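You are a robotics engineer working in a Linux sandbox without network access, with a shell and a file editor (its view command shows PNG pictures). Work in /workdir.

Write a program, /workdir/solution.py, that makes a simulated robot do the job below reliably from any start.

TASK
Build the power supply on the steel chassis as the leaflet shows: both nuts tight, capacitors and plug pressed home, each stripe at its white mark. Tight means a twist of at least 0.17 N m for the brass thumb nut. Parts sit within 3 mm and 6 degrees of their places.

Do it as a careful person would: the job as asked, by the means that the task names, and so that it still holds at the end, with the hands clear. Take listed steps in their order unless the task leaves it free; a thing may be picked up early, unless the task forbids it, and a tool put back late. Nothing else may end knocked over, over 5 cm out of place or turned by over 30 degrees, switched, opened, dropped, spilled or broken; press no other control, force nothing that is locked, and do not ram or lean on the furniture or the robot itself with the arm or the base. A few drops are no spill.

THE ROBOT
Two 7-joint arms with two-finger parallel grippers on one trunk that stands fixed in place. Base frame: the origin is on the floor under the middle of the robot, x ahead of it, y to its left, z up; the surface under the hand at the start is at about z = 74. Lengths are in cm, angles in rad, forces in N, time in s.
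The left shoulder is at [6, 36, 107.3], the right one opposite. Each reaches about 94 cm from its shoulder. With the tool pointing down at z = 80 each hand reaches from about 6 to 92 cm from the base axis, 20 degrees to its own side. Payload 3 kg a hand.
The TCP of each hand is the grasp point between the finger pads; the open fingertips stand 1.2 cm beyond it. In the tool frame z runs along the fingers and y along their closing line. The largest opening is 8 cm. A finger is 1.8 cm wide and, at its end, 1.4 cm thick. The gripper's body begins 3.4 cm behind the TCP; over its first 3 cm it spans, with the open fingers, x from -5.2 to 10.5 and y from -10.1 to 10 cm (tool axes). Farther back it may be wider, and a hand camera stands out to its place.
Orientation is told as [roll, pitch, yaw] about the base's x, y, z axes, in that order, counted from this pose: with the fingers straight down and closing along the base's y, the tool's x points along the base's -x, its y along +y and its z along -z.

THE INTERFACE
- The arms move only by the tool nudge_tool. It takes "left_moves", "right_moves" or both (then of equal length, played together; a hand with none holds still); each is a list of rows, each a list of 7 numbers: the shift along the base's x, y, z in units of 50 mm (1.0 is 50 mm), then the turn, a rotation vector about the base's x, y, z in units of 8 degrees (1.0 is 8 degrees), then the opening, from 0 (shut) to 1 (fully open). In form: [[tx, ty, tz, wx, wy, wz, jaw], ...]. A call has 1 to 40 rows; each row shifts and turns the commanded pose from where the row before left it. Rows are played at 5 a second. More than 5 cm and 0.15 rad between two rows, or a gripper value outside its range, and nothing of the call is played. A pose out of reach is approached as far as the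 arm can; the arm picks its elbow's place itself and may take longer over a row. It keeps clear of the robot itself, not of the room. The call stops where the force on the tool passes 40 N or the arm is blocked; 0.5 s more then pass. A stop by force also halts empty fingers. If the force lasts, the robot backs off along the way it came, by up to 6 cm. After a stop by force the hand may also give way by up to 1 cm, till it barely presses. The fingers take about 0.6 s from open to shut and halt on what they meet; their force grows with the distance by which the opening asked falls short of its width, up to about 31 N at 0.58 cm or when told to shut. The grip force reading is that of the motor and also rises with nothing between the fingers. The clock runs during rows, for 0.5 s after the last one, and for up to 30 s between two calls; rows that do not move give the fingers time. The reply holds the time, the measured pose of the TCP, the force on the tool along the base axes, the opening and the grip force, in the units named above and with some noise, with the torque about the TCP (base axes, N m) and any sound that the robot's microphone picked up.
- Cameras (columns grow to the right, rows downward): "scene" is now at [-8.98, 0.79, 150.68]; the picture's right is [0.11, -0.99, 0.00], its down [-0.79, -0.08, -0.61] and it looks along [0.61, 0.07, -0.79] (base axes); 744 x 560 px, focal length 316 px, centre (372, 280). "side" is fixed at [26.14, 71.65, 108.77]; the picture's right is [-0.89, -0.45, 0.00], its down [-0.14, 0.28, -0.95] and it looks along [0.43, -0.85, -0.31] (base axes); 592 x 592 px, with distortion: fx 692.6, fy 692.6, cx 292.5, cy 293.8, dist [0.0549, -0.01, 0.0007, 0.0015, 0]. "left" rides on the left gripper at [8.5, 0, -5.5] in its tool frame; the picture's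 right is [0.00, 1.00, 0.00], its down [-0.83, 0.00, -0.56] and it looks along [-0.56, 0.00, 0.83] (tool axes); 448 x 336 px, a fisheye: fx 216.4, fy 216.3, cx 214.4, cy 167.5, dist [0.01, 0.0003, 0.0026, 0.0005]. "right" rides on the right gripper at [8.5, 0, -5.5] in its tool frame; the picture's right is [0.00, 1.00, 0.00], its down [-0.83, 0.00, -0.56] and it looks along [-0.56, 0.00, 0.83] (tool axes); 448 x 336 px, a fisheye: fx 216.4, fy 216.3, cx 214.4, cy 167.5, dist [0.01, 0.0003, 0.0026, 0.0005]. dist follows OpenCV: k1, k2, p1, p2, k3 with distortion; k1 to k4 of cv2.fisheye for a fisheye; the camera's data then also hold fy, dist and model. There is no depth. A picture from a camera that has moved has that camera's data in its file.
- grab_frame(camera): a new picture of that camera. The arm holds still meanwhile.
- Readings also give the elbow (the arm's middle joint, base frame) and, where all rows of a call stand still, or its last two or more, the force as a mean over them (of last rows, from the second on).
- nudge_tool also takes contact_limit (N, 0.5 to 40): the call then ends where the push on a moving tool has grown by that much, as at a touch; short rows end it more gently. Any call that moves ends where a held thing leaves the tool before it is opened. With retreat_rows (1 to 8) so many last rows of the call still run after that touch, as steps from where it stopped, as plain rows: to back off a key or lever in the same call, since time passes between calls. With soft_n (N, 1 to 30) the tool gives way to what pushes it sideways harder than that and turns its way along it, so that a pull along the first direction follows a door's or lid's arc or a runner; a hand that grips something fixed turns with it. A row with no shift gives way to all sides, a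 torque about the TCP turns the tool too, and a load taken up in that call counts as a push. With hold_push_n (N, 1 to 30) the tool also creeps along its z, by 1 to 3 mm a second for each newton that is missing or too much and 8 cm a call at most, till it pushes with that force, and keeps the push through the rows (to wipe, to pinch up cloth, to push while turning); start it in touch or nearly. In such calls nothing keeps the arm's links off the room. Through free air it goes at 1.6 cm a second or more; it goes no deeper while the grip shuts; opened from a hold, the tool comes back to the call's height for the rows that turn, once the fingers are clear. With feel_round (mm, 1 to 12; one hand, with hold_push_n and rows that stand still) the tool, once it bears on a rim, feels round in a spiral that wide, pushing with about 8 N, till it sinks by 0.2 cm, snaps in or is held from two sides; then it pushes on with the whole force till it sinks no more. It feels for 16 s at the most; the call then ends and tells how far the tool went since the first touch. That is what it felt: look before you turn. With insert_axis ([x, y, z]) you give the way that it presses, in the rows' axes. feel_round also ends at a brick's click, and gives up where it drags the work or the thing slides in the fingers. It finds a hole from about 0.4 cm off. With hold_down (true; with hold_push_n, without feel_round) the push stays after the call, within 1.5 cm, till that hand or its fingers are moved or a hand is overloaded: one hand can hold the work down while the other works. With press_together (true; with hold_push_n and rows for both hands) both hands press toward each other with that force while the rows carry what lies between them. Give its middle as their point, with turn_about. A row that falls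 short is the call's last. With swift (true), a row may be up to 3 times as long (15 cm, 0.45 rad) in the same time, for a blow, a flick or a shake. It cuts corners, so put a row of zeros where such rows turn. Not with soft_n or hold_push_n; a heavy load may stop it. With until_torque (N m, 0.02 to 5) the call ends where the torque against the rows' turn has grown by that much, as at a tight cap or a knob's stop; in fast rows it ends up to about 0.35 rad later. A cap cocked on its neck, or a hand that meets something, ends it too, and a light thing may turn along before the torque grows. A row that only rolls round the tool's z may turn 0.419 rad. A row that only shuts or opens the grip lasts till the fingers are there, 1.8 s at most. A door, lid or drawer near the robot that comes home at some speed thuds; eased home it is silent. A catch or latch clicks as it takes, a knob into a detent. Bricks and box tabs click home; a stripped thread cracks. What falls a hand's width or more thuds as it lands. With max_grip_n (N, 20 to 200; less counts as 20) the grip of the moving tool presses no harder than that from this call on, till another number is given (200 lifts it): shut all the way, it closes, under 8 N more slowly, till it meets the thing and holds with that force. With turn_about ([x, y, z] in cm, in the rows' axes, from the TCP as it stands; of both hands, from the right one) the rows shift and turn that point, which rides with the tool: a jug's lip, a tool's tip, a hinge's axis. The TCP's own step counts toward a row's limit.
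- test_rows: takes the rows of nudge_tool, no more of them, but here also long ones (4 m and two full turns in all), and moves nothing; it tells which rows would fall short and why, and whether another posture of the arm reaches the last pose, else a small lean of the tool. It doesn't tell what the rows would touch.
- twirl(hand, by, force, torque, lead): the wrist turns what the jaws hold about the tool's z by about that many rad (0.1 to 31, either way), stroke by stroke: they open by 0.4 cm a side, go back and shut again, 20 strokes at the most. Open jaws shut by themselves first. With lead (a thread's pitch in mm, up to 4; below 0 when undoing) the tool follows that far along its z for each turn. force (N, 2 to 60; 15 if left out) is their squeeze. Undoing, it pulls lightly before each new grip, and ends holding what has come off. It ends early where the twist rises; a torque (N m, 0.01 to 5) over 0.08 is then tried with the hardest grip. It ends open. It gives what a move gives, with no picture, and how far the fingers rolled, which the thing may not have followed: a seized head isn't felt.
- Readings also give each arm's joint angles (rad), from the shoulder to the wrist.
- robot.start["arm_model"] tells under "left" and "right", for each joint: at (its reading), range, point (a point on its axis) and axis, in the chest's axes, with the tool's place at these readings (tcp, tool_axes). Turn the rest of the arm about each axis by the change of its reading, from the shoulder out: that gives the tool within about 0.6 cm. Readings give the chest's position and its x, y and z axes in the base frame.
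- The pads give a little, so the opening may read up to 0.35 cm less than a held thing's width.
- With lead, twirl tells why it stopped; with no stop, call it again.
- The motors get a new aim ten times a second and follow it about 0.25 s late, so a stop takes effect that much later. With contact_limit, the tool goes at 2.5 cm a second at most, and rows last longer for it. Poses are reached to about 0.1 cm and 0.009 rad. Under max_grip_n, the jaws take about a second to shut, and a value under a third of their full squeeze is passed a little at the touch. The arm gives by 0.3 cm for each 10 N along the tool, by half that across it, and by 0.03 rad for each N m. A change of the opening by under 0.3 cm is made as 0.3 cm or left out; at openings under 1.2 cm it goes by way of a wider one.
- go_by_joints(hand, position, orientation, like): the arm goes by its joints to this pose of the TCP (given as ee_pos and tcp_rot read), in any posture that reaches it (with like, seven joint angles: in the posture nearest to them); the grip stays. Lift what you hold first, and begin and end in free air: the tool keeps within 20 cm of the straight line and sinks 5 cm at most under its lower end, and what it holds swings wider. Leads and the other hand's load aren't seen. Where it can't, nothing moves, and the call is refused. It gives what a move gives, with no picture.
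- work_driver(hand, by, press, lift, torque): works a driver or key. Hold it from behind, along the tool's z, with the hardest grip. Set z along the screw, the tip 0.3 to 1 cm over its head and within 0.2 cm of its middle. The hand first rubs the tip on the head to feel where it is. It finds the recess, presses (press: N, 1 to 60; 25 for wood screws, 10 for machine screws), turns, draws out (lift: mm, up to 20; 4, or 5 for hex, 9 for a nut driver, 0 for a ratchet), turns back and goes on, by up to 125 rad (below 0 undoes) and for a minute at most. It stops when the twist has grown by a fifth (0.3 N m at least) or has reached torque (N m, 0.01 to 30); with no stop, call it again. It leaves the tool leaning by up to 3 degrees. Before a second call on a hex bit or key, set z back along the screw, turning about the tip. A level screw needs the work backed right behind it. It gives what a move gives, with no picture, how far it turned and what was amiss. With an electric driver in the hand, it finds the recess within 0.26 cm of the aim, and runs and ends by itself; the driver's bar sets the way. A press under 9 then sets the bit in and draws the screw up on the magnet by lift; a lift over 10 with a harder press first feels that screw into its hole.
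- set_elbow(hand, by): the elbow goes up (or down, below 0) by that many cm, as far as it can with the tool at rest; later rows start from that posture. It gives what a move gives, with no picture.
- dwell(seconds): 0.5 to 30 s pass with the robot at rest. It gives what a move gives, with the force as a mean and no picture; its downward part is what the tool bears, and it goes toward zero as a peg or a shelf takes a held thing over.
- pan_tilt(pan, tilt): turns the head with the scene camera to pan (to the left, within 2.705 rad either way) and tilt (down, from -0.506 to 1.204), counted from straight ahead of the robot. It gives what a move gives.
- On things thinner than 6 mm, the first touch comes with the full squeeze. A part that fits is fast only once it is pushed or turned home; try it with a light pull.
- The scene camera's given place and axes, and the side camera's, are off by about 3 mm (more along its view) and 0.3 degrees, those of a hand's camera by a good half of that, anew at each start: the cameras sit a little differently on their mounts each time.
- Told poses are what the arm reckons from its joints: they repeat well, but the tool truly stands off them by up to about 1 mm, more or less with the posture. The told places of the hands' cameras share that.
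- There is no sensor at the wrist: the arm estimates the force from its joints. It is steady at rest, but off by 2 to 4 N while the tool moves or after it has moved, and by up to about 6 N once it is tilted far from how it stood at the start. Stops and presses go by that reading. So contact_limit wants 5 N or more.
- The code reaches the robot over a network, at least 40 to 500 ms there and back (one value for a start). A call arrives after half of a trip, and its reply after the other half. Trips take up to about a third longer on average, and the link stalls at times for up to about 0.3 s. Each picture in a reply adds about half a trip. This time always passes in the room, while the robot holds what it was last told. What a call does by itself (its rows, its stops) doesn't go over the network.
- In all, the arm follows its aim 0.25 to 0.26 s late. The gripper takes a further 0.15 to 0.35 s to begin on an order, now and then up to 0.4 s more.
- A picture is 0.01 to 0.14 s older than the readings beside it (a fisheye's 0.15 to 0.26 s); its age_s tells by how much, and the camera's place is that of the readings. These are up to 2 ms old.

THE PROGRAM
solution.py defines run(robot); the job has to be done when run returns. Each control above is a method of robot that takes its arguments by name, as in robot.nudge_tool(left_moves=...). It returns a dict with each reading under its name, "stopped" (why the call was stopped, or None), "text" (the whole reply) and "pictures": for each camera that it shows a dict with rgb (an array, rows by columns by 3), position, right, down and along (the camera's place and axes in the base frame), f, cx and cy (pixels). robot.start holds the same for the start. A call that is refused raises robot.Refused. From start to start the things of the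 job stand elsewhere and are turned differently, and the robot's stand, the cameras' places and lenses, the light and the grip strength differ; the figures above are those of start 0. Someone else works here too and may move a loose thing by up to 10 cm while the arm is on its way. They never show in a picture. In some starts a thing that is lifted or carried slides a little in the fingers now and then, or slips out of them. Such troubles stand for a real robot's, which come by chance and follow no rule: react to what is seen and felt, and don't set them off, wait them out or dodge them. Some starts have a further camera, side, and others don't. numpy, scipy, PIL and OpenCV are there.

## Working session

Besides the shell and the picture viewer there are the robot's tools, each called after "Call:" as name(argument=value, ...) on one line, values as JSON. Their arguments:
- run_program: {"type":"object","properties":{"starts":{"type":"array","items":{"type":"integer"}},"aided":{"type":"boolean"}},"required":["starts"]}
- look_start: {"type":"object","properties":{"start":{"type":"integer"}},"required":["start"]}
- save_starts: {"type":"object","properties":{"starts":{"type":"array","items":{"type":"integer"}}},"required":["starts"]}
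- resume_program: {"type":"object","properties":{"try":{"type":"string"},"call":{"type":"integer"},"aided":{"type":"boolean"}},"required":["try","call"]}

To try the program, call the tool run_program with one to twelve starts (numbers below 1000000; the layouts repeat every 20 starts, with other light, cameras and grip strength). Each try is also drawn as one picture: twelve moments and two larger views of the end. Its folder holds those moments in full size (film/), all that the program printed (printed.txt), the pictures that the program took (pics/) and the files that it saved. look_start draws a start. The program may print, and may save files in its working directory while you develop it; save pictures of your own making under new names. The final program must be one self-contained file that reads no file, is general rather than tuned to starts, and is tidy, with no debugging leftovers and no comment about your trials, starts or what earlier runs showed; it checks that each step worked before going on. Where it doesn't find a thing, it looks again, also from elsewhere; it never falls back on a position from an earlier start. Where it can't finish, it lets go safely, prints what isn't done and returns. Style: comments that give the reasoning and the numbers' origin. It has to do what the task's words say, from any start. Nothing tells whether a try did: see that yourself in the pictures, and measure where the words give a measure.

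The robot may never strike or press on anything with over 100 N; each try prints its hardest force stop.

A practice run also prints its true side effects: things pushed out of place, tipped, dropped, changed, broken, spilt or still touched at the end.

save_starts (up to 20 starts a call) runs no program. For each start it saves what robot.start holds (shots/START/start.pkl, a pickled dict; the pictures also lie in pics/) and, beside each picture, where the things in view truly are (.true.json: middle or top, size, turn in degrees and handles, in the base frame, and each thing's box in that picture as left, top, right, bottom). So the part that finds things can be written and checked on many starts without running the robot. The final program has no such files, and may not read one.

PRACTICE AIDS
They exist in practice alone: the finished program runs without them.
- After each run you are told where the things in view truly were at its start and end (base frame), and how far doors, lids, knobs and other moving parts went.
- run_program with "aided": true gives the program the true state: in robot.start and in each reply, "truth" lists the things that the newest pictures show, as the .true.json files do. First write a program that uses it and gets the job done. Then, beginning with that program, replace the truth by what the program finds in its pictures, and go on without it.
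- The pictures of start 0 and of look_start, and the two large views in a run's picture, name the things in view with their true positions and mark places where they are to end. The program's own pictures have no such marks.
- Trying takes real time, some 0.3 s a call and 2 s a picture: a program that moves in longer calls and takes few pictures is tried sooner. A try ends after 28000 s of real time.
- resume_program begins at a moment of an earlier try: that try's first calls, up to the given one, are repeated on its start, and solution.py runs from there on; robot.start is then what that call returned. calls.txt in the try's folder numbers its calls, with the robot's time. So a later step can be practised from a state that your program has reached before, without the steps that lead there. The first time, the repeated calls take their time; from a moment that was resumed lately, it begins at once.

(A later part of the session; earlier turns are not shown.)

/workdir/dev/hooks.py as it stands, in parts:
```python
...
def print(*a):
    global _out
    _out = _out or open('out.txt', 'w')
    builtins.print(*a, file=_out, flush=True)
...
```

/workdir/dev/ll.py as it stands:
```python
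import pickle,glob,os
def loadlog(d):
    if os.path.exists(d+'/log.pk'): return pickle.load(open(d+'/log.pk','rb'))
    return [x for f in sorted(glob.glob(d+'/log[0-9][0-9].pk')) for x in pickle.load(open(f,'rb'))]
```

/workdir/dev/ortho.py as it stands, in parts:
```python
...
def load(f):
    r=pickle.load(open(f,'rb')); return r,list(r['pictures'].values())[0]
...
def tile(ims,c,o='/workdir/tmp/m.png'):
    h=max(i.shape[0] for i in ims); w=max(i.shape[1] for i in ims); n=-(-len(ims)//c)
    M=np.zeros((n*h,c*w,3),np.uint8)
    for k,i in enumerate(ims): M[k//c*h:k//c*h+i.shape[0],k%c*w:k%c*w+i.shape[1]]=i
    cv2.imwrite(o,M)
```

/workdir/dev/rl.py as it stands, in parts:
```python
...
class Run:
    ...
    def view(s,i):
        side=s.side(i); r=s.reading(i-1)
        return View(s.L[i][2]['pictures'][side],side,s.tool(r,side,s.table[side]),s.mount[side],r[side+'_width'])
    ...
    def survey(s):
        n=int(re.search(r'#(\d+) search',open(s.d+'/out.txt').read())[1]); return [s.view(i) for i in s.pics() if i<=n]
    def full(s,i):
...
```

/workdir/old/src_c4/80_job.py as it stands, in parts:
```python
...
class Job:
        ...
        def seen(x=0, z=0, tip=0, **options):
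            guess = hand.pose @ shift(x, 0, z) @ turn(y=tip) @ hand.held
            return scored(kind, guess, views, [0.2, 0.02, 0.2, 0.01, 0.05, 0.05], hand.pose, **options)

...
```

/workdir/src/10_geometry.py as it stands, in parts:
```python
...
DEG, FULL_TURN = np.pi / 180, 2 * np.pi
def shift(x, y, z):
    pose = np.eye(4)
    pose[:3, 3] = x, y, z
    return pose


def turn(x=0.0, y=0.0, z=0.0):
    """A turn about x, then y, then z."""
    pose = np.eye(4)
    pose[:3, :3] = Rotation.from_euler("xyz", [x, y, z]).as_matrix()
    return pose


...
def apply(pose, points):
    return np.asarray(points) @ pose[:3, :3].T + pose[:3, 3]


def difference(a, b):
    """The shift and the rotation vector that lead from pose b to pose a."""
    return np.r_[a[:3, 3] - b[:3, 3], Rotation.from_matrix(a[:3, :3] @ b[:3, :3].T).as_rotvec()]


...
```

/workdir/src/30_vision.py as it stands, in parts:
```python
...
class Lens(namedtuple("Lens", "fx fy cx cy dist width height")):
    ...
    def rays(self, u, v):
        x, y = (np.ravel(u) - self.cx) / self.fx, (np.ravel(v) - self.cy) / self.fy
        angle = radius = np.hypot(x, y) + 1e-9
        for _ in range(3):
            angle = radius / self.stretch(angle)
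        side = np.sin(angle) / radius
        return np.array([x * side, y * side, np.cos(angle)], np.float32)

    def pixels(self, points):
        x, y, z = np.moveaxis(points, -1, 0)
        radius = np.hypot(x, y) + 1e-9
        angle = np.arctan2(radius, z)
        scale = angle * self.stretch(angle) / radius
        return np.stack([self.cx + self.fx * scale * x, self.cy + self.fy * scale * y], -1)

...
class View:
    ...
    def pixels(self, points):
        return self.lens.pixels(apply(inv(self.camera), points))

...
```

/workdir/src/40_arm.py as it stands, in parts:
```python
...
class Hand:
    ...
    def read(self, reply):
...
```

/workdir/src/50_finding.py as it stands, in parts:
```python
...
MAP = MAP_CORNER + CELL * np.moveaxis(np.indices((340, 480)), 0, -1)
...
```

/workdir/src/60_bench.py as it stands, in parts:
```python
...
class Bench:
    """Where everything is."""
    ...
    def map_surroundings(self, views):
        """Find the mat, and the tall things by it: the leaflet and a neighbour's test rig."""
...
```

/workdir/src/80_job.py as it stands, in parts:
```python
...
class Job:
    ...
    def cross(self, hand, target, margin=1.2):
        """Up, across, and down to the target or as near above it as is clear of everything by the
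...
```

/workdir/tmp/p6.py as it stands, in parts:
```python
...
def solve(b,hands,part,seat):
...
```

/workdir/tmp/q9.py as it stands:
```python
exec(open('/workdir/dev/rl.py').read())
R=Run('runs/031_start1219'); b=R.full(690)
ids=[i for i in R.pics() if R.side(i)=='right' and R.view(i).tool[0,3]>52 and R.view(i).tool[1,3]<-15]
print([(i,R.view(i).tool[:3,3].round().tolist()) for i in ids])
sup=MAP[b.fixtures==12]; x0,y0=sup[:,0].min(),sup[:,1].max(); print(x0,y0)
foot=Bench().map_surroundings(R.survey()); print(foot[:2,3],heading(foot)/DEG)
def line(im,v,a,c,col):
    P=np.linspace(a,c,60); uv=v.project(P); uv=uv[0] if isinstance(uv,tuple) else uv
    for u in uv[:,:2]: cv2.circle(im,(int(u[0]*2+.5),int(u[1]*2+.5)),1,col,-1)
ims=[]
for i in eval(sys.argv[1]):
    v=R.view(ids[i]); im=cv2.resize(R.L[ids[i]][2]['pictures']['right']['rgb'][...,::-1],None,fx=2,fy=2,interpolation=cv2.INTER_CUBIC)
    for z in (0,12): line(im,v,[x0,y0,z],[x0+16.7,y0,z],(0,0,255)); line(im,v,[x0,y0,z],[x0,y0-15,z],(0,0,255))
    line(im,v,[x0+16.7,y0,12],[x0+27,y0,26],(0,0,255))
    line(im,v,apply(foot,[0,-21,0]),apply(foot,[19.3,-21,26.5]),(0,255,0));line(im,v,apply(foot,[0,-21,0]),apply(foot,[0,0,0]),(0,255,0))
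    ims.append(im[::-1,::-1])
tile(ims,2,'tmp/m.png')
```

```bash
cd /workdir && cat src/30_vision.py
```

```text
# ---------------------------------------------------------------------------- pictures

def cast(solids, pose, camera, rays):
    """Which face each ray (3 x n, camera axes) meets, 0 for none, and at what distance."""
    seen_from = (inv(pose) @ camera).astype(np.float32)
    eye, rays = seen_from[:3, 3], seen_from[:3, :3] @ rays
    rays[rays == 0] = 1e-9
    face = np.zeros(rays.shape[1], np.int16)
    depth = np.full(rays.shape[1], 1e4, np.float32)
    paints = list(dict.fromkeys(solid.paint for solid in solids))
    for solid in solids:
        middle, half = (solid.low + solid.high) / 2 - eye, (solid.high - solid.low) / 2
        tangent = middle @ middle - half @ half     # only rays through its bounding ball count
        some = np.flatnonzero(middle @ rays > (np.sqrt(tangent) if tangent > 0 else -1e4))
        way = rays[:, some]
        centre, reach = middle[:, None] / way, np.abs(half[:, None] / way)
        enter, leave = centre - reach, centre + reach
        if solid.round:
            flat = way[0] ** 2 + way[1] ** 2
            nearest = (middle[0] * way[0] + middle[1] * way[1]) / flat
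            chord = half[0] ** 2 * flat - (middle[0] * way[1] - middle[1] * way[0]) ** 2
            chord = np.sign(chord) * np.sqrt(np.abs(chord)) / flat
            enter[:2], leave[:2] = nearest - chord, nearest + chord
        first = enter.max(0)
        hit = (first > 0) & (first < leave.min(0)) & (first < depth[some])
        side = enter[:, hit].argmax(0) if solid.faceted else 0
        face[some[hit]] = 1 + 3 * paints.index(solid.paint) + side
        depth[some[hit]] = first[hit]
    return face, depth


class Lens(namedtuple("Lens", "fx fy cx cy dist width height")):
    """A hand camera's fisheye, after OpenCV's model."""

    def stretch(self, angle):
        return 1 + sum(k * angle ** (2 * i + 2) for i, k in enumerate(self.dist))

    def rays(self, u, v):
        x, y = (np.ravel(u) - self.cx) / self.fx, (np.ravel(v) - self.cy) / self.fy
        angle = radius = np.hypot(x, y) + 1e-9
        for _ in range(3):
            angle = radius / self.stretch(angle)
        side = np.sin(angle) / radius
        return np.array([x * side, y * side, np.cos(angle)], np.float32)

    def pixels(self, points):
        x, y, z = np.moveaxis(points, -1, 0)
        radius = np.hypot(x, y) + 1e-9
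        angle = np.arctan2(radius, z)
        scale = angle * self.stretch(angle) / radius
        return np.stack([self.cx + self.fx * scale * x, self.cy + self.fy * scale * y], -1)

    @lru_cache(maxsize=4)
    def all_rays(self):
        return self.rays(*np.meshgrid(np.arange(self.width), np.arange(self.height)))


def told_camera(picture):
    pose = shift(*picture["position"])
    axes = np.array([picture["right"], picture["down"], picture["along"]]).T
    pose[:3, :3] = Rotation.from_matrix(axes).as_matrix()
    return pose


def blurred(image, sigma):
    return cv2.GaussianBlur(image, (0, 0), sigma)


def spread_out(image, radius):
    """The greatest value within so many pixels."""
    ball = cv2.getStructuringElement(cv2.MORPH_ELLIPSE, (2 * round(radius) + 1,) * 2)
    return cv2.dilate(image.astype(np.float32), ball)


# Red and blue over green, after a white balance on the fingers, as measured on the kit; and the
# same for its glossy parts where the lamp's glare washes them out.
TINTS = {"grey": (1.0, 1.0), "mat": (0.84, 1.03), "green": (0.57, 0.71), "blue": (0.8, 1.5),
         "orange": (1.94, 0.43), "brass": (1.25, 0.47), "wood": (1.32, 0.66)}
GLARED = {"green": (0.84, 0.81), "blue": (0.95, 1.35), "orange": (1.65, 0.66), "brass": (1.06, 0.56)}


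class View:
    """A hand camera's picture and its pose. clear tells which pixels are to be looked at; scenery,
    by numbers below 0, which faces of known things they show; alike, where those have the colour
    of the thing looked for; covered, where they hide it."""

    def __init__(self, picture, side, tool, mount, opening):
        self.rgb = picture["rgb"].astype(np.float32)
        height, width = self.rgb.shape[:2]
        self.lens = Lens(picture["f"], picture["fy"], picture["cx"], picture["cy"],
                         tuple(picture["dist"]), width, height)
        self.side, self.tool, self.camera = side, tool, tool @ mount
        # The lens's circle ends about 60 degrees off its axis.
        self.clear = self.lens.all_rays()[2].reshape(height, width) > np.cos(57 * DEG)
        self.scenery = np.zeros((height, width), np.int16)
        self.alike, self.covered = np.zeros((2, height, width), bool)
        self.hand = palm_solids() + finger_solids(opening)
        self.hide(self.hand, tool)
        self.colours = self.sort_colours(self.outline(finger_solids(opening), tool))
        self.edges = self.find_edges()

    def find_edges(self):
        """Each pixel's edge, as a vector at twice its angle: the same in any light, on any background."""
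        across, down = slopes(blurred(self.rgb, 1.0))
        doubled = np.dstack([dot(across, across) - dot(down, down), 2 * dot(across, down)])
        size = norm(doubled, axis=-1)
        return doubled / (blurred(size, 2) + 4 * np.median(size[self.clear]))[..., None]

    def sort_colours(self, fingers):
        """A mask for each colour's name, and the log of the brightness over the picture's median."""
        smooth = np.log(blurred(self.rgb, 0.8) + 3)
        smooth -= np.median(smooth[fingers], 0)
        red, light, blue = np.moveaxis(smooth - np.median(smooth[self.clear][:, 1]), -1, 0)
        misses = [np.hypot(red - light - np.log(r), blue - light - np.log(b))
                  for r, b in (*TINTS.values(), *GLARED.values())]
        nearest, nearest_of_all = np.argmin(misses[:len(TINTS)], 0), np.argmin(misses, 0)
        masks = {name: nearest == i for i, name in enumerate(TINTS)}
        for i, name in enumerate(GLARED, len(TINTS)):
            masks[name] |= nearest_of_all == i
        # Rubber has about 0.45 of the median brightness; under 0.3 a faint tint is only grain.
        masks["dark"] = masks["grey"] & (light < np.log(0.66)) | masks["mat"] & (light < np.log(0.3))
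        masks["grey"] &= ~masks["dark"]
        return {"light": light, **masks}

    def faces_and_depth(self, solids, pose):
        return [image.reshape(self.clear.shape) for image in cast(solids, pose, self.camera, self.lens.all_rays())]

    def outline(self, solids, pose):
        return self.faces_and_depth(solids, pose)[0] > 0

    def hide(self, solids, pose):
        self.clear = self.clear & (spread_out(self.outline(solids, pose), 2) == 0)

    def within(self, mask):
        """A copy of this view that shows only these pixels."""
        part = copy(self)
        part.clear = self.clear & mask
        return part

    def pixels(self, points):
        return self.lens.pixels(apply(inv(self.camera), points))

    def sample(self, image, points):
        """What an image of this view's size shows at a table of points; 0 outside of it."""
        return cv2.remap(image.astype(np.float32), self.pixels(points).astype(np.float32), None, cv2.INTER_LINEAR)

    def edges_along(self, points):
        """How clearly an edge runs along the rows of a table of points: 1 at a plain one, -1 across."""
        across = np.angle(np.gradient(self.pixels(points) @ [1, 1j], axis=1)) + np.pi / 2
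        return (self.sample(self.edges, points) @ [1, 1j] * np.exp(-2j * across)).real

    def on_level(self, u, v, z):
        """Where the rays of these pixels cross the height z."""
        rays = (self.camera[:3, :3] @ self.lens.rays(u, v)).T
        reach = (z - self.camera[2, 3]) / np.minimum(rays[:, 2], -1e-3)
        return self.camera[:3, 3] + reach[:, None] * rays


def slopes(image):
    return [cv2.Sobel(image, cv2.CV_32F, dx, 1 - dx, ksize=1, scale=0.5) for dx in (1, 0)]


def dot(a, b):
    return np.einsum("...c,...c->...", a, b)


class Patch:
    """The part of a view around one thing, shrunk by a whole factor, to compare drawings with."""

    # Four rays a pixel, each in a row and a column of its own: edges move in quarter pixels.
    SAMPLES = np.array([[-1, -3], [3, -1], [1, 3], [-3, 1]]) / 8

    def __init__(self, view, solids, pose, shrink):
        self.view, self.shrink = view, shrink
        frame = list(product(*np.linspace(*bounds(solids), 4).T))
        frame = view.pixels(apply(pose, frame))
        size = view.lens.width, view.lens.height
        left, top = np.clip(frame.min(0) - 9 * shrink, 0, size).astype(int)
        right, bottom = np.clip(frame.max(0) + 9 * shrink, 0, size).astype(int)
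        self.size = rows, columns = (bottom - top) // shrink, (right - left) // shrink
        self.usable = min(self.size) > 12
        if not self.usable:
            return
        cut = np.s_[top:top + rows * shrink, left:left + columns * shrink]
        rgb, clear = (cv2.resize(image[cut].astype(np.float32), (columns, rows),
                                 interpolation=cv2.INTER_AREA) for image in (view.rgb, view.clear))
        self.rgb = blurred(rgb, 0.7)
        self.clear = (blurred(clear, 0.7) > 0.95).astype(np.float32)
        self.blur = np.hypot(0.7, 0.7 / shrink)     # ours, and about the lens's own
        u, v = np.meshgrid(left + (np.arange(columns) + 0.5) * shrink - 0.5,
                           top + (np.arange(rows) + 0.5) * shrink - 0.5)
        self.rays = np.hstack([view.lens.rays(u + du * shrink, v + dv * shrink)
                               for du, dv in self.SAMPLES])
        self.scenery = view.scenery[v.astype(int), u.astype(int)]

    def shares(self, solids, pose):
        """How much of each pixel each face takes, and the distance of the nearest surface."""
        face, depth = cast(solids, pose, self.view.camera, self.rays)
        face = face.reshape(4, *self.size)
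        face = np.where(face > 0, face, self.scenery)
        shares = {k: blurred((face == k).sum(0, dtype=np.uint8) * np.float32(0.25), self.blur)
                  for k in np.unique(face)}
        depth = depth.reshape(4, *self.size).min(0)
        return shares, np.where(depth < 1e3, depth, cv2.erode(depth, np.ones((7, 7), np.uint8)))

    def colours(self, shares):
        """Each face's colour as this picture has it: one by least squares, then its shading."""
        table = np.array([share.ravel() for share in shares.values()])
        seen = table * self.clear.ravel()
        rgb = self.rgb.reshape(-1, 3)
        mean = rgb.mean(0)
        steady = 0.2 * np.eye(len(table), dtype=np.float32)
        plain = mean + np.linalg.solve(seen @ table.T + steady, seen @ (rgb - mean))
        rest = (rgb - table.T @ plain).reshape(self.rgb.shape)
        colours = {}
        for (k, share), colour in zip(shares.items(), plain):
            pure = np.square(np.square(share)) * self.clear
            if pure.sum() > 12:
                weight = cv2.blur(pure, (11, 11))[..., None] + 0.02
                colour = colour + cv2.blur(rest * pure[..., None], (11, 11)) / weight
            colours[k] = colour
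        return colours

    def drawing(self, shares):
        """The faces in their colours, and those slopes of that which would move with the thing."""
        thing, scenery = np.zeros((2, *self.rgb.shape), np.float32)
        uncovered = np.full(self.size, 1e-4, np.float32)
        for k, colour in self.colours(shares).items():
            if k > 0:
                thing += shares[k][..., None] * colour
            else:
                scenery += shares[k][..., None] * colour
                uncovered += shares[k]
        behind = scenery / uncovered[..., None]
        return thing + scenery, [own + rim[..., None] * behind for own, rim in zip(slopes(thing), slopes(uncovered))]

    def equations(self, solids, pose, pivot):
        """Normal equations for the shift, and the turn about pivot, that fit the drawing better."""
        shares, depth = self.shares(solids, pose)
        drawing, (across, down) = self.drawing(shares)
        miss = self.rgb - drawing
        edge = dot(across, across) + dot(down, down)
        # Faint and strong edges count alike, down to the grain of about 3 grey levels a pixel;
        # an edge that misses by over half a pixel counts less. The factor 4 makes ten pixels
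        # of outline one reading that is good to 0.3 pixels.
        weight = self.clear / 4 / (blurred(edge, 1.5) + 9 + 4 * blurred(dot(miss, miss), 1.5))
        use = (depth < 1e3) & (edge > 2) & (weight > 0)
        rays = self.rays.reshape(3, 4, *self.size)[:, 0, use].T
        points = rays * depth[use][:, None].astype(float)
        lens, axes = self.view.lens, self.view.camera[:3, :3]
        here = lens.pixels(points)
        flow = np.stack([lens.pixels(points + 0.01 * axis) - here for axis in axes], -1)
        flow /= 0.01 * self.shrink
        lever = apply(self.view.camera, points) - pivot
        flow = np.concatenate([flow, np.cross(lever[:, None], flow)], -1)
        change = -(across[use][..., None] * flow[:, :1] + down[use][..., None] * flow[:, 1:])
        # What another colour of a face would explain as well says nothing about the pose.
        table = np.array([share[use] for share in shares.values()])
        normal = (table * weight[use]) @ table.T
        normal += np.diag([(share * share * weight)[~use].sum() + 1e-4 for share in shares.values()])
        taken = np.linalg.solve(normal, (table * weight[use]) @ change.reshape(-1, 18))
        weighted = (change - (table.T @ taken).reshape(-1, 3, 6)) * weight[use][:, None, None]
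        weighted = weighted.reshape(-1, 6)
        return weighted.T @ change.reshape(-1, 6), weighted.T @ miss[use].ravel()

    def agreement(self, solids, pose):
        """How many edge pixels the drawing explains, and how many there are on and by the thing."""
        shares, depth = self.shares(solids, pose)
        real = slopes(self.rgb)
        edge = sum(dot(s, s) for s in real)
        miss = sum(dot(a - b, a - b) for a, b in zip(real, slopes(self.drawing(shares)[0])))
        grain = 5 * np.quantile(edge, 0.2)      # a fifth of any patch is plain
        edge, miss = np.maximum(edge - grain, 0), np.maximum(miss - grain, 0)
        weight = self.clear * (depth < 1e3) / (blurred(np.maximum(edge, miss), 1.5) + 40)
        return np.array([((edge - miss) * weight).sum(), (edge * weight).sum()]) * self.shrink


Fit = namedtuple("Fit", "pose gain share information")


def fit(solids, guess, views, spread, frame=None, shrinks=(2, 1), rounds=6):
    """Move a drawing of the solids from the guess until it lies on the pictures.

    spread says how far the guess may be off along and about the axes of frame (by default the
    base's axes at the thing's origin). Gives the pose, how many of the edges it explains, their
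    share of all, and the inverse covariance of the six steps.
    """
    frame = shift(*guess[:3, 3]) if frame is None else frame
    prior = np.diag(1 / np.maximum(spread, 1e-5) ** 2)
    steps, pose, information, patches = np.zeros(6), guess, np.zeros((6, 6)), []
    for shrink in shrinks:
        patches = [p for p in (Patch(view, solids, pose, shrink) for view in views) if p.usable]
        for _ in range(rounds if patches else 0):
            axes = np.zeros((6, 6))
            axes[:3, :3] = frame[:3, :3]
            axes[3:, 3:] = frame[:3, :3] @ np.c_[turn(0, *steps[4:])[:3, :2], [0, 0, 1]]
            parts = [p.equations(solids, pose, apply(frame, steps[:3])) for p in patches]
            information = axes.T @ sum(part[0] for part in parts) @ axes
            pull = axes.T @ sum(part[1] for part in parts) - prior @ steps
            # The fitted shading takes up part of a miss, so the plain step falls short.
            step = 1.2 * np.linalg.solve(information + prior, pull)
            steps += step
            pose = frame @ shift(*steps[:3]) @ turn(*steps[3:]) @ inv(frame) @ guess
            if step @ information @ step < 0.1:
                break
    gain, edges = sum((p.agreement(solids, pose) for p in patches), np.array([0.0, 10.0]))
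    return Fit(pose, gain, gain / edges, information)


def track_slide(solids, held, before, after):
    """How a part has slid between the pads from one view to another, by where its edges went.

    held is its pose in the tool's axes in the first view. Gives the slide in those axes, and
    the share of its edges that is found again with that slide and without any.
    """
    own, hand = (before.faces_and_depth(shape, pose)[1]
                 for shape, pose in ((solids, before.tool @ held), (before.hand, before.tool)))
    own = np.where(own < 1e3, own, -spread_out(-own, 2))
    shown = (own < -spread_out(-hand, 2)) & (spread_out(before.covered | after.covered, 2) == 0)
    old, new = before.edges * shown[..., None], after.edges
    v, u = np.unravel_index(np.argsort(norm(old, axis=-1), None)[-900::2], own.shape)
    mount = inv(before.tool) @ before.camera
    points = apply(mount, before.lens.rays(u, v).T * np.minimum(own[v, u], 20)[:, None])
    middle = points.mean(0)

    def poses(slides):
        """Slides are along x, along z, and a tip about the closing line."""
        pose = np.tile(np.eye(4), (len(slides), 1, 1))
        pose[:, :3, :3] = Rotation.from_rotvec(np.outer(slides[:, 2], Y)).as_matrix()
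        pose[:, [0, 2], 3] = slides[:, :2]
        return shift(*middle) @ pose @ shift(*-middle)

    def found_again(slides, field):
        seen = (inv(mount) @ poses(slides)).astype(np.float32)
        seen = points.astype(np.float32) @ seen[:, :3, :3].transpose(0, 2, 1) + seen[:, None, :3, 3]
        there = cv2.remap(field, before.lens.pixels(seen).astype(np.float32), None, cv2.INTER_LINEAR)
        return np.tensordot(there, old[v, u]) / np.square(old[v, u]).sum()

    # From a grid of about two pixels, the best twenty are refined by ever smaller steps. Of
    # slides that look alike from the camera, the one straight down is the likeliest.
    step = np.array([0.12, 0.12, 0.08])
    slides = step * list(product(range(-12, 13), range(-10, 18), range(-6, 7)))
    down_x, _, down_z = after.tool[2, :3]
    for blur in 1.5, 1, 0.5, 0.1:
        oddness = 0.15 * (abs(slides @ [down_z, -down_x, 0]) + abs(slides[:, 2]))
        best = slides[np.argsort(oddness - found_again(slides, blurred(new, blur)))[:20]]
        step = step / 2
        slides = best[:, None] + step * list(product(range(-2, 3), repeat=3))
        slides = np.unique(slides.reshape(-1, 3).round(5), axis=0)
    return poses(best)[0], *found_again(np.array([best[0], np.zeros(3)]), new)
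```

```bash
cd /workdir && sed -i 's/v.project(P)/v.pixels(P)/; /^print(\[(i,R/d' tmp/q9.py && python3 tmp/q9.py "[0,2,7,11]" && python3 -c "
import cv2; im=cv2.imread('/workdir/tmp/m.png'); cv2.imwrite('/workdir/tmp/m.png',cv2.resize(im,None,fx=.75,fy=.75,interpolation=3))"
```

```text
56.75 -33.5
[63.25  5.25] -2.0
```

View /workdir/tmp/m.png

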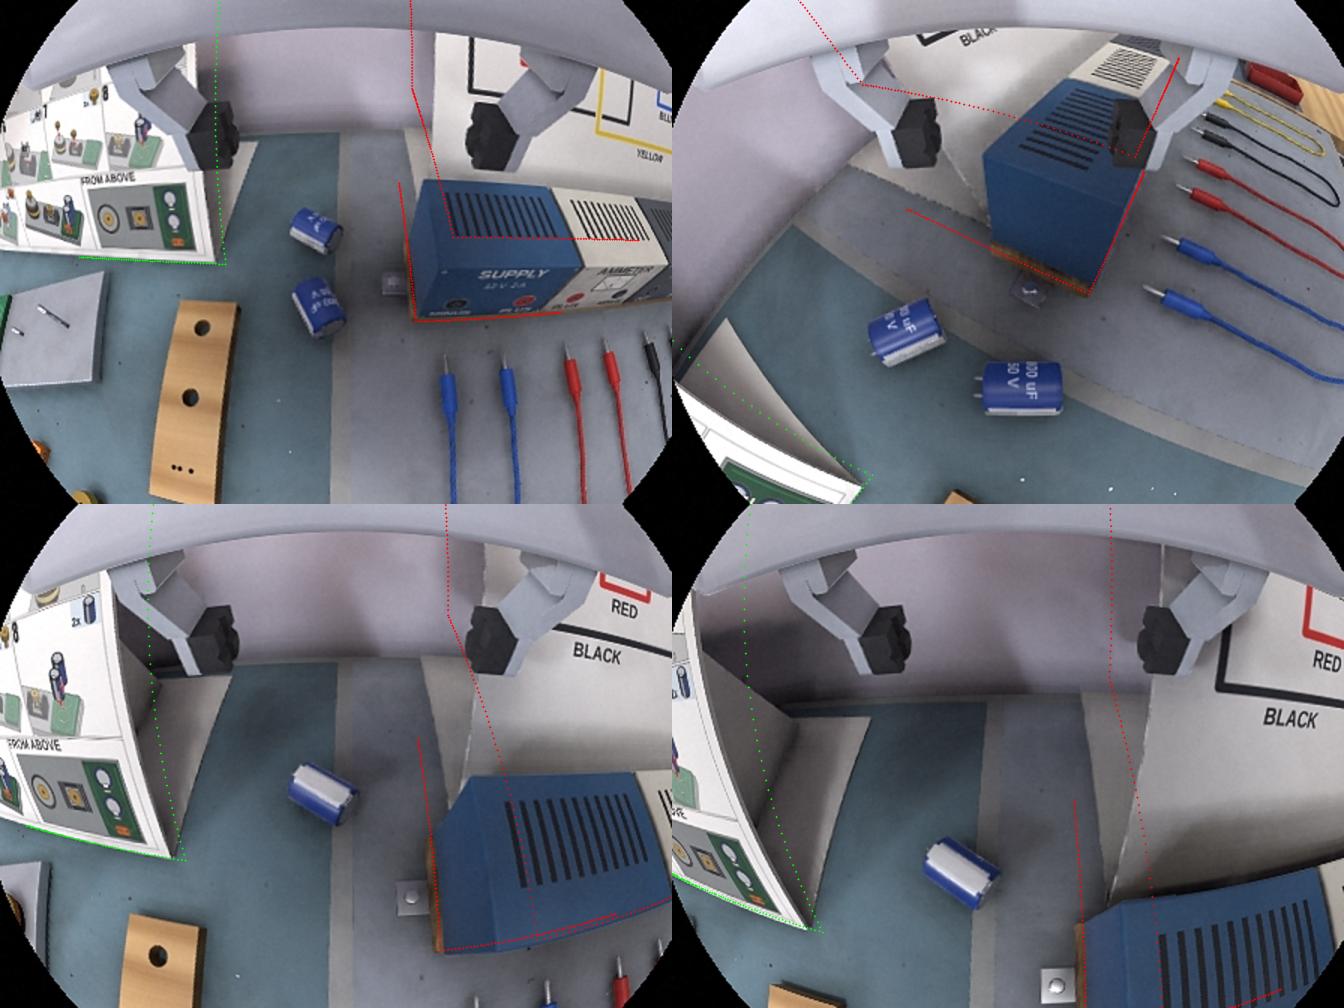

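```bash
cd /workdir && cat > tmp/q10.py <<'E'
exec(open('/workdir/dev/rl.py').read())
R=Run('runs/031_start1219')
V=[R.view(i) for i in (6,553,709,729)]
def ray(n,x,y):
    x-=672*(n%2); y-=504*(n//2); u=447.5-(x+.5)/1.5; v=335.5-(y+.5)/1.5
    return V[n].camera[:3,3],V[n].camera[:3,:3]@V[n].lens.rays(u,v)[:,0]
def tri(*obs):
    A=0;B=0
    for o in obs:
        p,d=ray(*o); M=np.eye(3)-np.outer(d,d); A=A+M; B=B+M@p
    x=np.linalg.solve(A,B); return x,[round(float(norm(np.cross(x-ray(*o)[0],ray(*o)[1]))),2) for o in obs]
print('front top',tri((0,426,232),(2,488,942)))
print('rear top',tri((0,422,180),(1,983,152),(2,470,774),(3,1106,903)))
print('rear top right',tri((0,538,186),(1,1068,78),(2,628,776)))
print('front bottom',tri((0,420,317),(1,1090,287),(2,446,950)))
# rear leaflet's edge: rays cut with planes y=const
for o in ((0,436,35),(0,433,178),(2,484,545),(2,465,770),(3,1163,545),(3,1110,895)):
    p,d=ray(*o); print(o,[ (p+d*(y-p[1])/d[1]).round(1) for y in (-34.5,-35,-35.5)])
E
python3 tmp/q10.py
```

```text
front top (array([ 56.974, -31.937,  12.014]), [0.1, 0.1])
rear top (array([ 64.27 , -33.194,   9.258]), [0.22, 0.17, 0.16, 0.44])
rear top right (array([ 63.489, -42.886,   9.928]), [0.08, 0.04, 0.06])
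front bottom (array([ 56.767, -33.745,   0.618]), [0.09, 0.07, 0.06])
(0, 436, 35) [array([ 71.5, -34.5,  18. ]), array([ 73.4, -35. ,  17.4]), array([ 75.3, -35.5,  16.8])]
(0, 433, 178) [array([ 65.1, -34.5,   8.5]), array([ 66.5, -35. ,   7.2]), array([ 67.9, -35.5,   5.9])]
(2, 484, 545) [array([ 72.9, -34.5,  16.7]), array([ 74.1, -35. ,  16.4]), array([ 75.3, -35.5,  16. ])]
(2, 465, 770) [array([ 66.5, -34.5,   6.1]), array([ 67.2, -35. ,   5. ]), array([ 67.9, -35.5,   3.8])]
(3, 1163, 545) [array([ 73.8, -34.5,  18.2]), array([ 74.9, -35. ,  17.9]), array([ 76. , -35.5,  17.6])]
(3, 1110, 895) [array([ 65.6, -34.5,   3.6]), array([ 65.9, -35. ,   1.8]), array([ 66.2, -35.5,   0. ])]
```

```bash
cd /workdir && cat > tmp/q11.py <<'E'
exec(open('/workdir/dev/rl.py').read())
R=Run('runs/031_start1219')
def line(im,v,a,c,col):
    for u in v.pixels(apply(F,np.linspace(a,c,25))): cv2.circle(im,(int(u[0]*3+1),int(u[1]*3+1)),1,col,-1)
F=shift(56.9,-33.9,0)@turn(z=-4*DEG); H=float(sys.argv[1]); D=7
ims=[]
for i in (6,553,709,729):
    v=R.view(i); im=cv2.resize((255*(v.rgb[...,::-1]/255)**.6).astype(np.uint8),None,fx=3,fy=3,interpolation=cv2.INTER_CUBIC)
    for z in (0.8,H): line(im,v,[0,0,z],[D,0,z],(0,0,255)); line(im,v,[0,0,z],[0,-10,z],(0,0,255))
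    line(im,v,[D,0,H],[D,-10,H],(0,0,255)); line(im,v,[D,0,H],[D,0,0],(0,0,255))
    line(im,v,[8,0,0],[8+19.3,0,26.5],(0,255,0))
    ims.append(im[::-1,::-1][:800,620:1300] if i in (6,553) else im[::-1,::-1][200:1000,620:1300])
tile(ims,2,'tmp/m.png')
E
python3 tmp/q11.py 10
```

```text
(no output)
```

View /workdir/tmp/m.png

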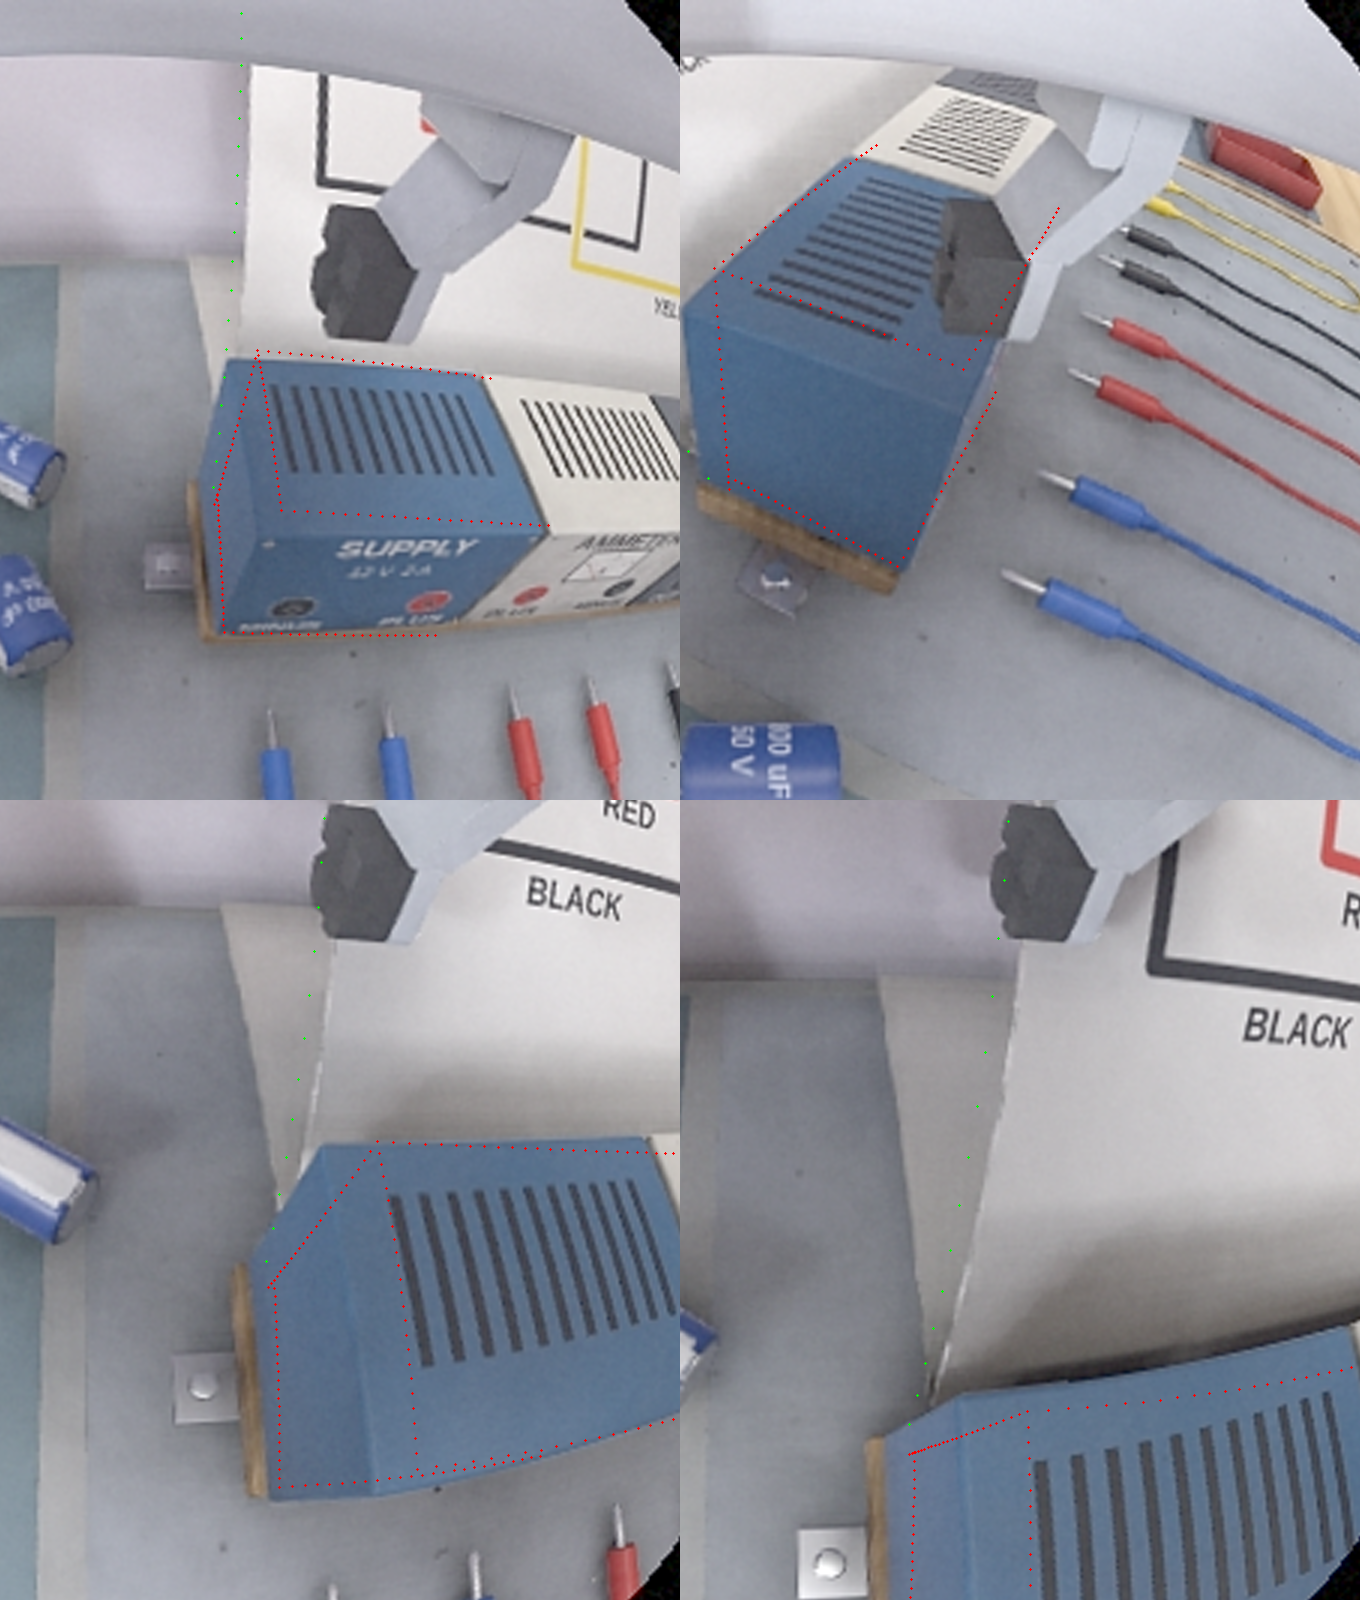

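```bash
cd /workdir && python3 - <<'E'
s=open('tmp/q10.py').read()
s=s.replace("x-=672*(n%2); y-=504*(n//2); u=447.5-(x+.5)/1.5; v=335.5-(y+.5)/1.5","x+=620-680*(n%2); y-=600*(n//2); u=447.5-(x+.5)/3; v=335.5-(y+.5)/3")
s=s[:s.index("print('front top'")]+'''
print('ft',tri((0,257,533),(1,963,415),(2,374,1495)))
print('rt',tri((0,228,358),(1,683,308),(2,324,1147),(3,962,1394)))
print('fb',tri((0,218,630),(1,895,568),(2,271,1497)))
print('rb',tri((0,200,480),(2,248,1265),(3,886,1437)))
print('leaf',tri((0,236,352),(3,930,1400)))
'''
exec(s)
E
```

```text
ft (array([ 56.519, -33.29 ,   9.243]), [0.02, 0.04, 0.03])
rt (array([ 64.414, -33.542,   8.997]), [0.03, 0.03, 0.06, 0.06])
fb (array([ 56.736, -33.509,   1.31 ]), [0.06, 0.15, 0.15])
rb (array([ 64.35 , -33.49 ,   1.229]), [0.1, 0.07, 0.04])
leaf (array([ 64.313, -33.271,   9.375]), [0.5, 0.5])
```

```bash
cd /workdir && cat > tmp/q12.py <<'E'
exec(open('/workdir/dev/rl.py').read())
ims=[]
for k in (19,0):
    s=pickle.load(open(f'shots/{k}/start.pkl','rb'))
    t=[t for f in glob.glob(f'shots/{k}/pics/*scene*.true.json') for t in json.load(open(f))['things'] if t['name']=='leaflet'][0]; print(t)
    F=shift(*t['centre'][:2],74)@turn(z=(t['yaw']+90)*DEG)@shift(-19.3/2,0,0)
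    for cam in ('scene','side'):
        if cam not in s['pictures']: continue
        p=s['pictures'][cam]; im=cv2.resize(p['rgb'][...,::-1],None,fx=2,fy=2,interpolation=2)
        def line(a,c,col):
            P=(apply(F,np.linspace(a,c,30))-p['position'])@np.array([p['right'],p['down'],p['along']]).T
            for q in P: cv2.circle(im,(int(2*(p['cx']+p['f']*q[0]/q[2])),int(2*(p['cy']+p['f']*q[1]/q[2]))),1,col,-1)
        for d,col in ((19.3,(0,0,255)),(13.4,(0,160,0))):
            for y in (-21,21): line([0,y,0],[d,y,26.5],col)
            line([d,-21,26.5],[d,21,26.5],col)
        ims.append(im[120:720,380:1080] if cam=='scene' else cv2.resize(im[:900,:1050],(700,600)))
tile(ims,2,'tmp/m.png')
E
python3 tmp/q12.py
```

```text
{'name': 'leaflet', 'centre': [72.8, 5.8, 87.3], 'size': [42.0, 19.3, 26.5], 'yaw': -92.0, 'tilt': 0, 'foot_top_z': [74.0, 100.5], 'box': [340, 148, 480, 254]}Traceback (most recent call last):
  File "/workdir/tmp/q12.py", line 5, in <module>
    t=[t for f in glob.glob(f'shots/{k}/pics/*scene*.true.json') for t in json.load(open(f))['things'] if t['name']=='leaflet'][0]; print(t)
      ~~~~~~~~~~~~~~~~~~~~~~~~~~~~~~~~~~~~~~~~~~~~~~~~~~~~~~~~~~~~~~~~~~~~~~~~~~~~~~~~~~~~~~~~~~~~~~~~~~~~~~~~~~~~~~~~~~~~~~~~~^^^
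IndexError: list index out of range
```

View /workdir/tmp/m.png

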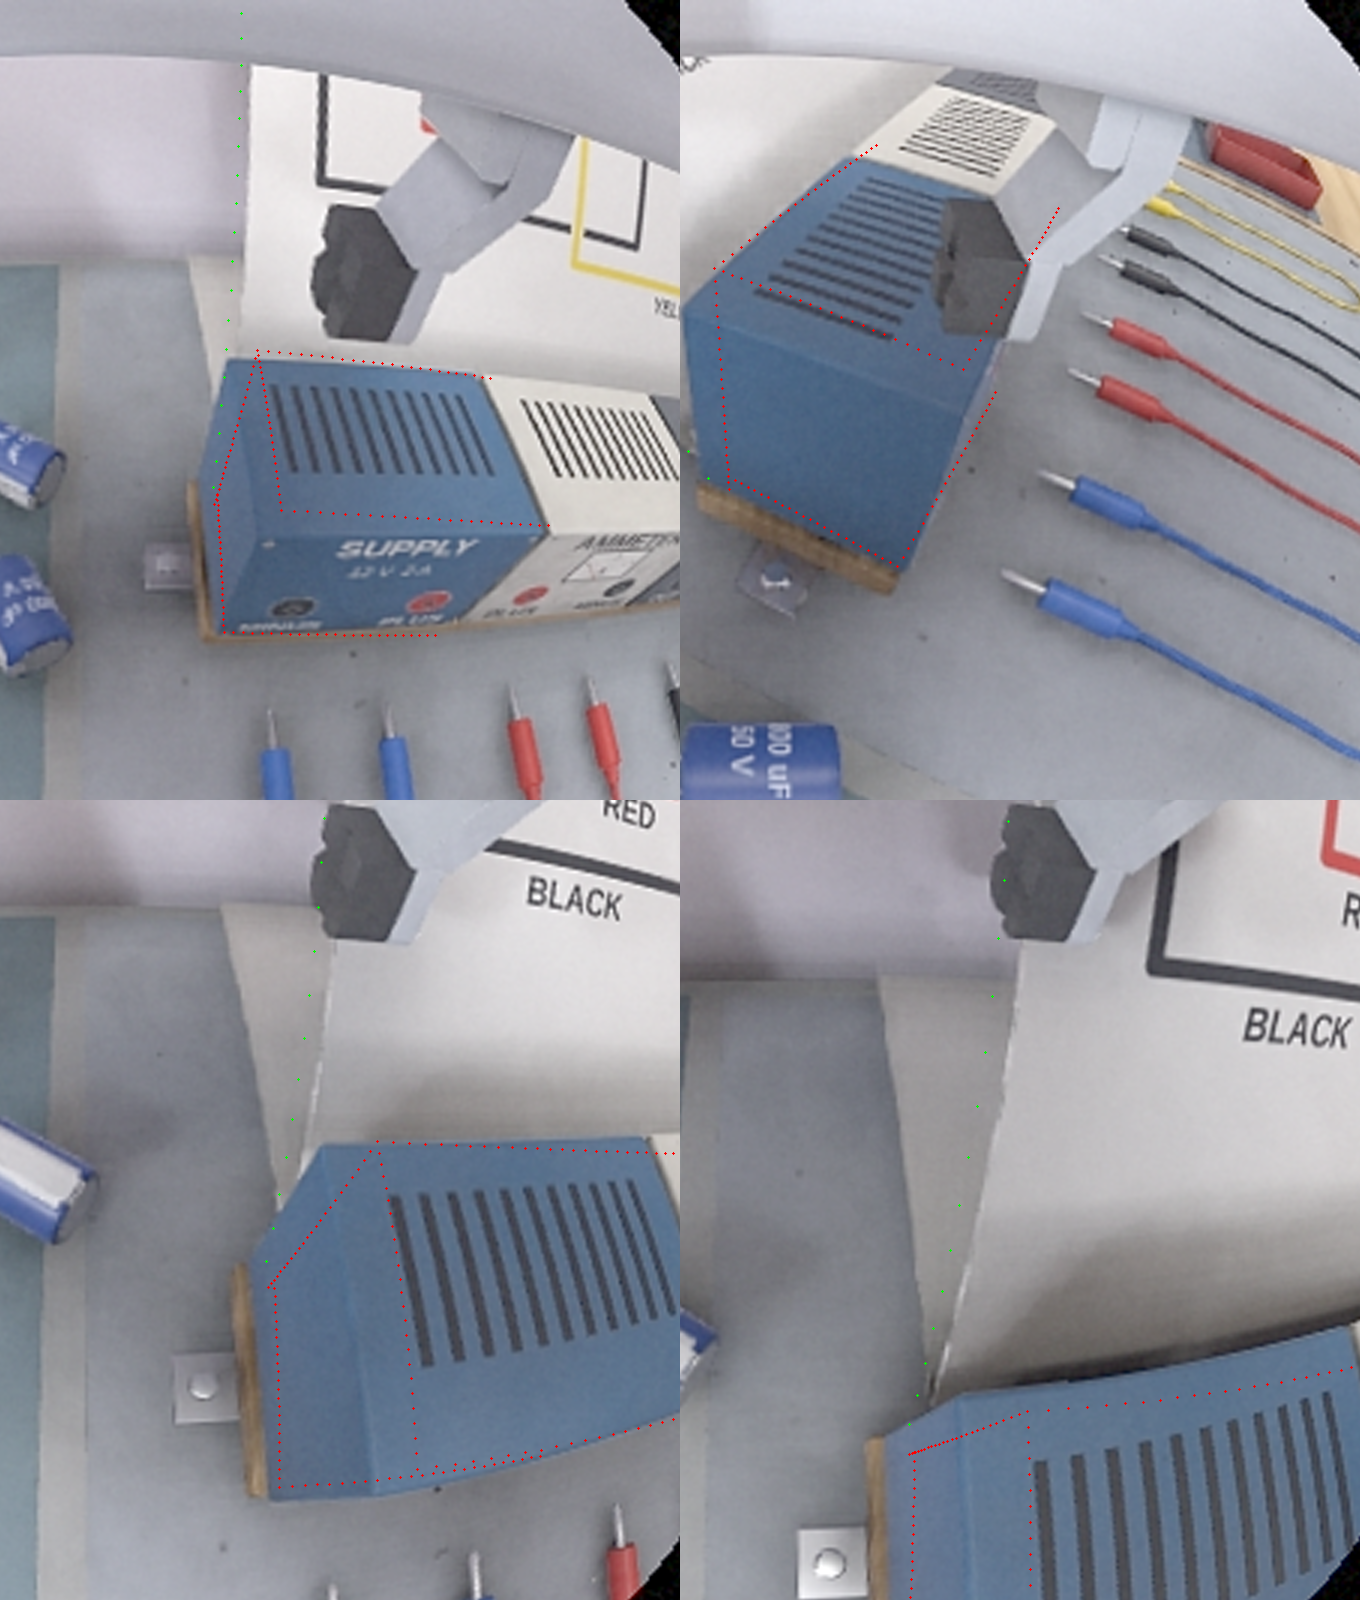

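```bash
cd /workdir && sed -i 's/for k in (19,0)/for k in (19,)/' tmp/q12.py && python3 tmp/q12.py >/dev/null; grep -l '"leaflet"' shots/*/pics/*.true.json | cut -d/ -f2 | sort -nu | tr '\n' ' '
```

```text
1 2 3 4 5 9 16 17 18 19 
```

View /workdir/tmp/m.png

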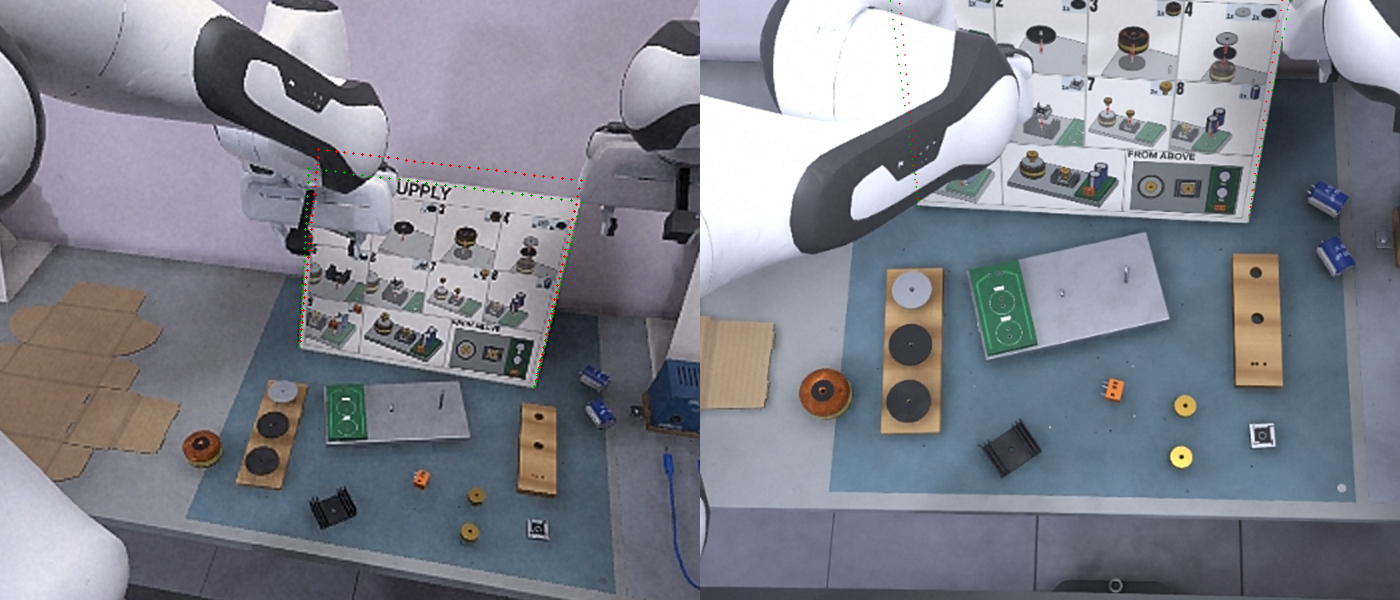

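```bash
cd /workdir && cat > tmp/q13.py <<'E'
exec(open('/workdir/dev/rl.py').read())
ims=[]; seen=set()
for d in sorted(glob.glob('runs/0[23]*_start*'),reverse=True):
    k=int(d.split('start')[1])
    if k%20 in seen or not os.path.exists(d+'/log00.pk') or not os.path.exists(d+'/out.txt') or not os.path.exists(d+'/cal.pk'): continue
    try:
        R=Run(d); V=R.survey(); b=Bench(); foot=b.map_surroundings(V)
    except Exception as e: continue
    if len(V)<8: continue
    seen.add(k%20)
    T=[t for l in R.L[:200] for t in (l[2].get('truth') or []) if t['name']=='leaflet']
    e=None
    if T: t=T[0]; F=shift(*t['centre'][:2],0)@turn(z=(t['yaw']+90)*DEG)@shift(-19.3/2,0,0); e=difference(foot,F)[[0,1,5]]*[1,1,57]
    sup=MAP[b.fixtures==12]
    print(k,e,len(sup))
    if not len(sup): continue
    x0,y0=sup[:,0].min(),sup[:,1].max(); v=V[0]
    im=cv2.resize((255*(v.rgb[...,::-1]/255)**.7).astype(np.uint8),None,fx=1.5,fy=1.5,interpolation=2)
    def line(a,c,col):
        for u in v.pixels(np.linspace(a,c,20)+[x0,y0,0]): cv2.circle(im,(int(u[0]*1.5+.5),int(u[1]*1.5+.5)),1,col,-1)
    for z in (1.2,9.1): line([0,0,z],[8,0,z],(0,0,255)); line([0,0,z],[0,-10,z],(0,0,255))
    line([9,0,0],[23,0,26.5],(0,200,0))
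    im=im[::-1,::-1][30:400,330:630].copy(); cv2.putText(im,str(k),(5,360),0,.7,(0,0,0),2); ims.append(im)
tile(ims,5,'tmp/m.png')
E
python3 tmp/q13.py
```

```text
1219 [ 0.094 -0.887  0.   ] 7062
1217 [ 0.237 -0.645  0.497] 4356
1214 [ 0.037 -1.255  0.497] 5676
1213 [0.15 0.   0.  ] 5676
62 [0.144 0.163 0.   ] 7062
41 [0.237 1.395 0.497] 4356
40 [0.149 0.218 0.497] 6930
36 [0.037 0.805 0.497] 5676
31 [0.15 0.   0.  ] 6996
30 [0.2 0.  0. ] 5676
29 [0.2 0.  0. ] 4422
84 [ 0.044  0.987 -0.497] 5676
68 [ 0.099  0.318 -0.497] 7062
63 [ 0.3  -0.15  0.  ] 7062
38 [ 0.249  0.332 -0.497] 7062
35 [0.25 0.15 0.  ] 8382
25 [0.15 0.   0.  ] 5676
32 [0.15 0.   0.  ] 7062
27 [0.15 0.15 0.  ] 5676
26 [0.15 0.   0.  ] 7062
```

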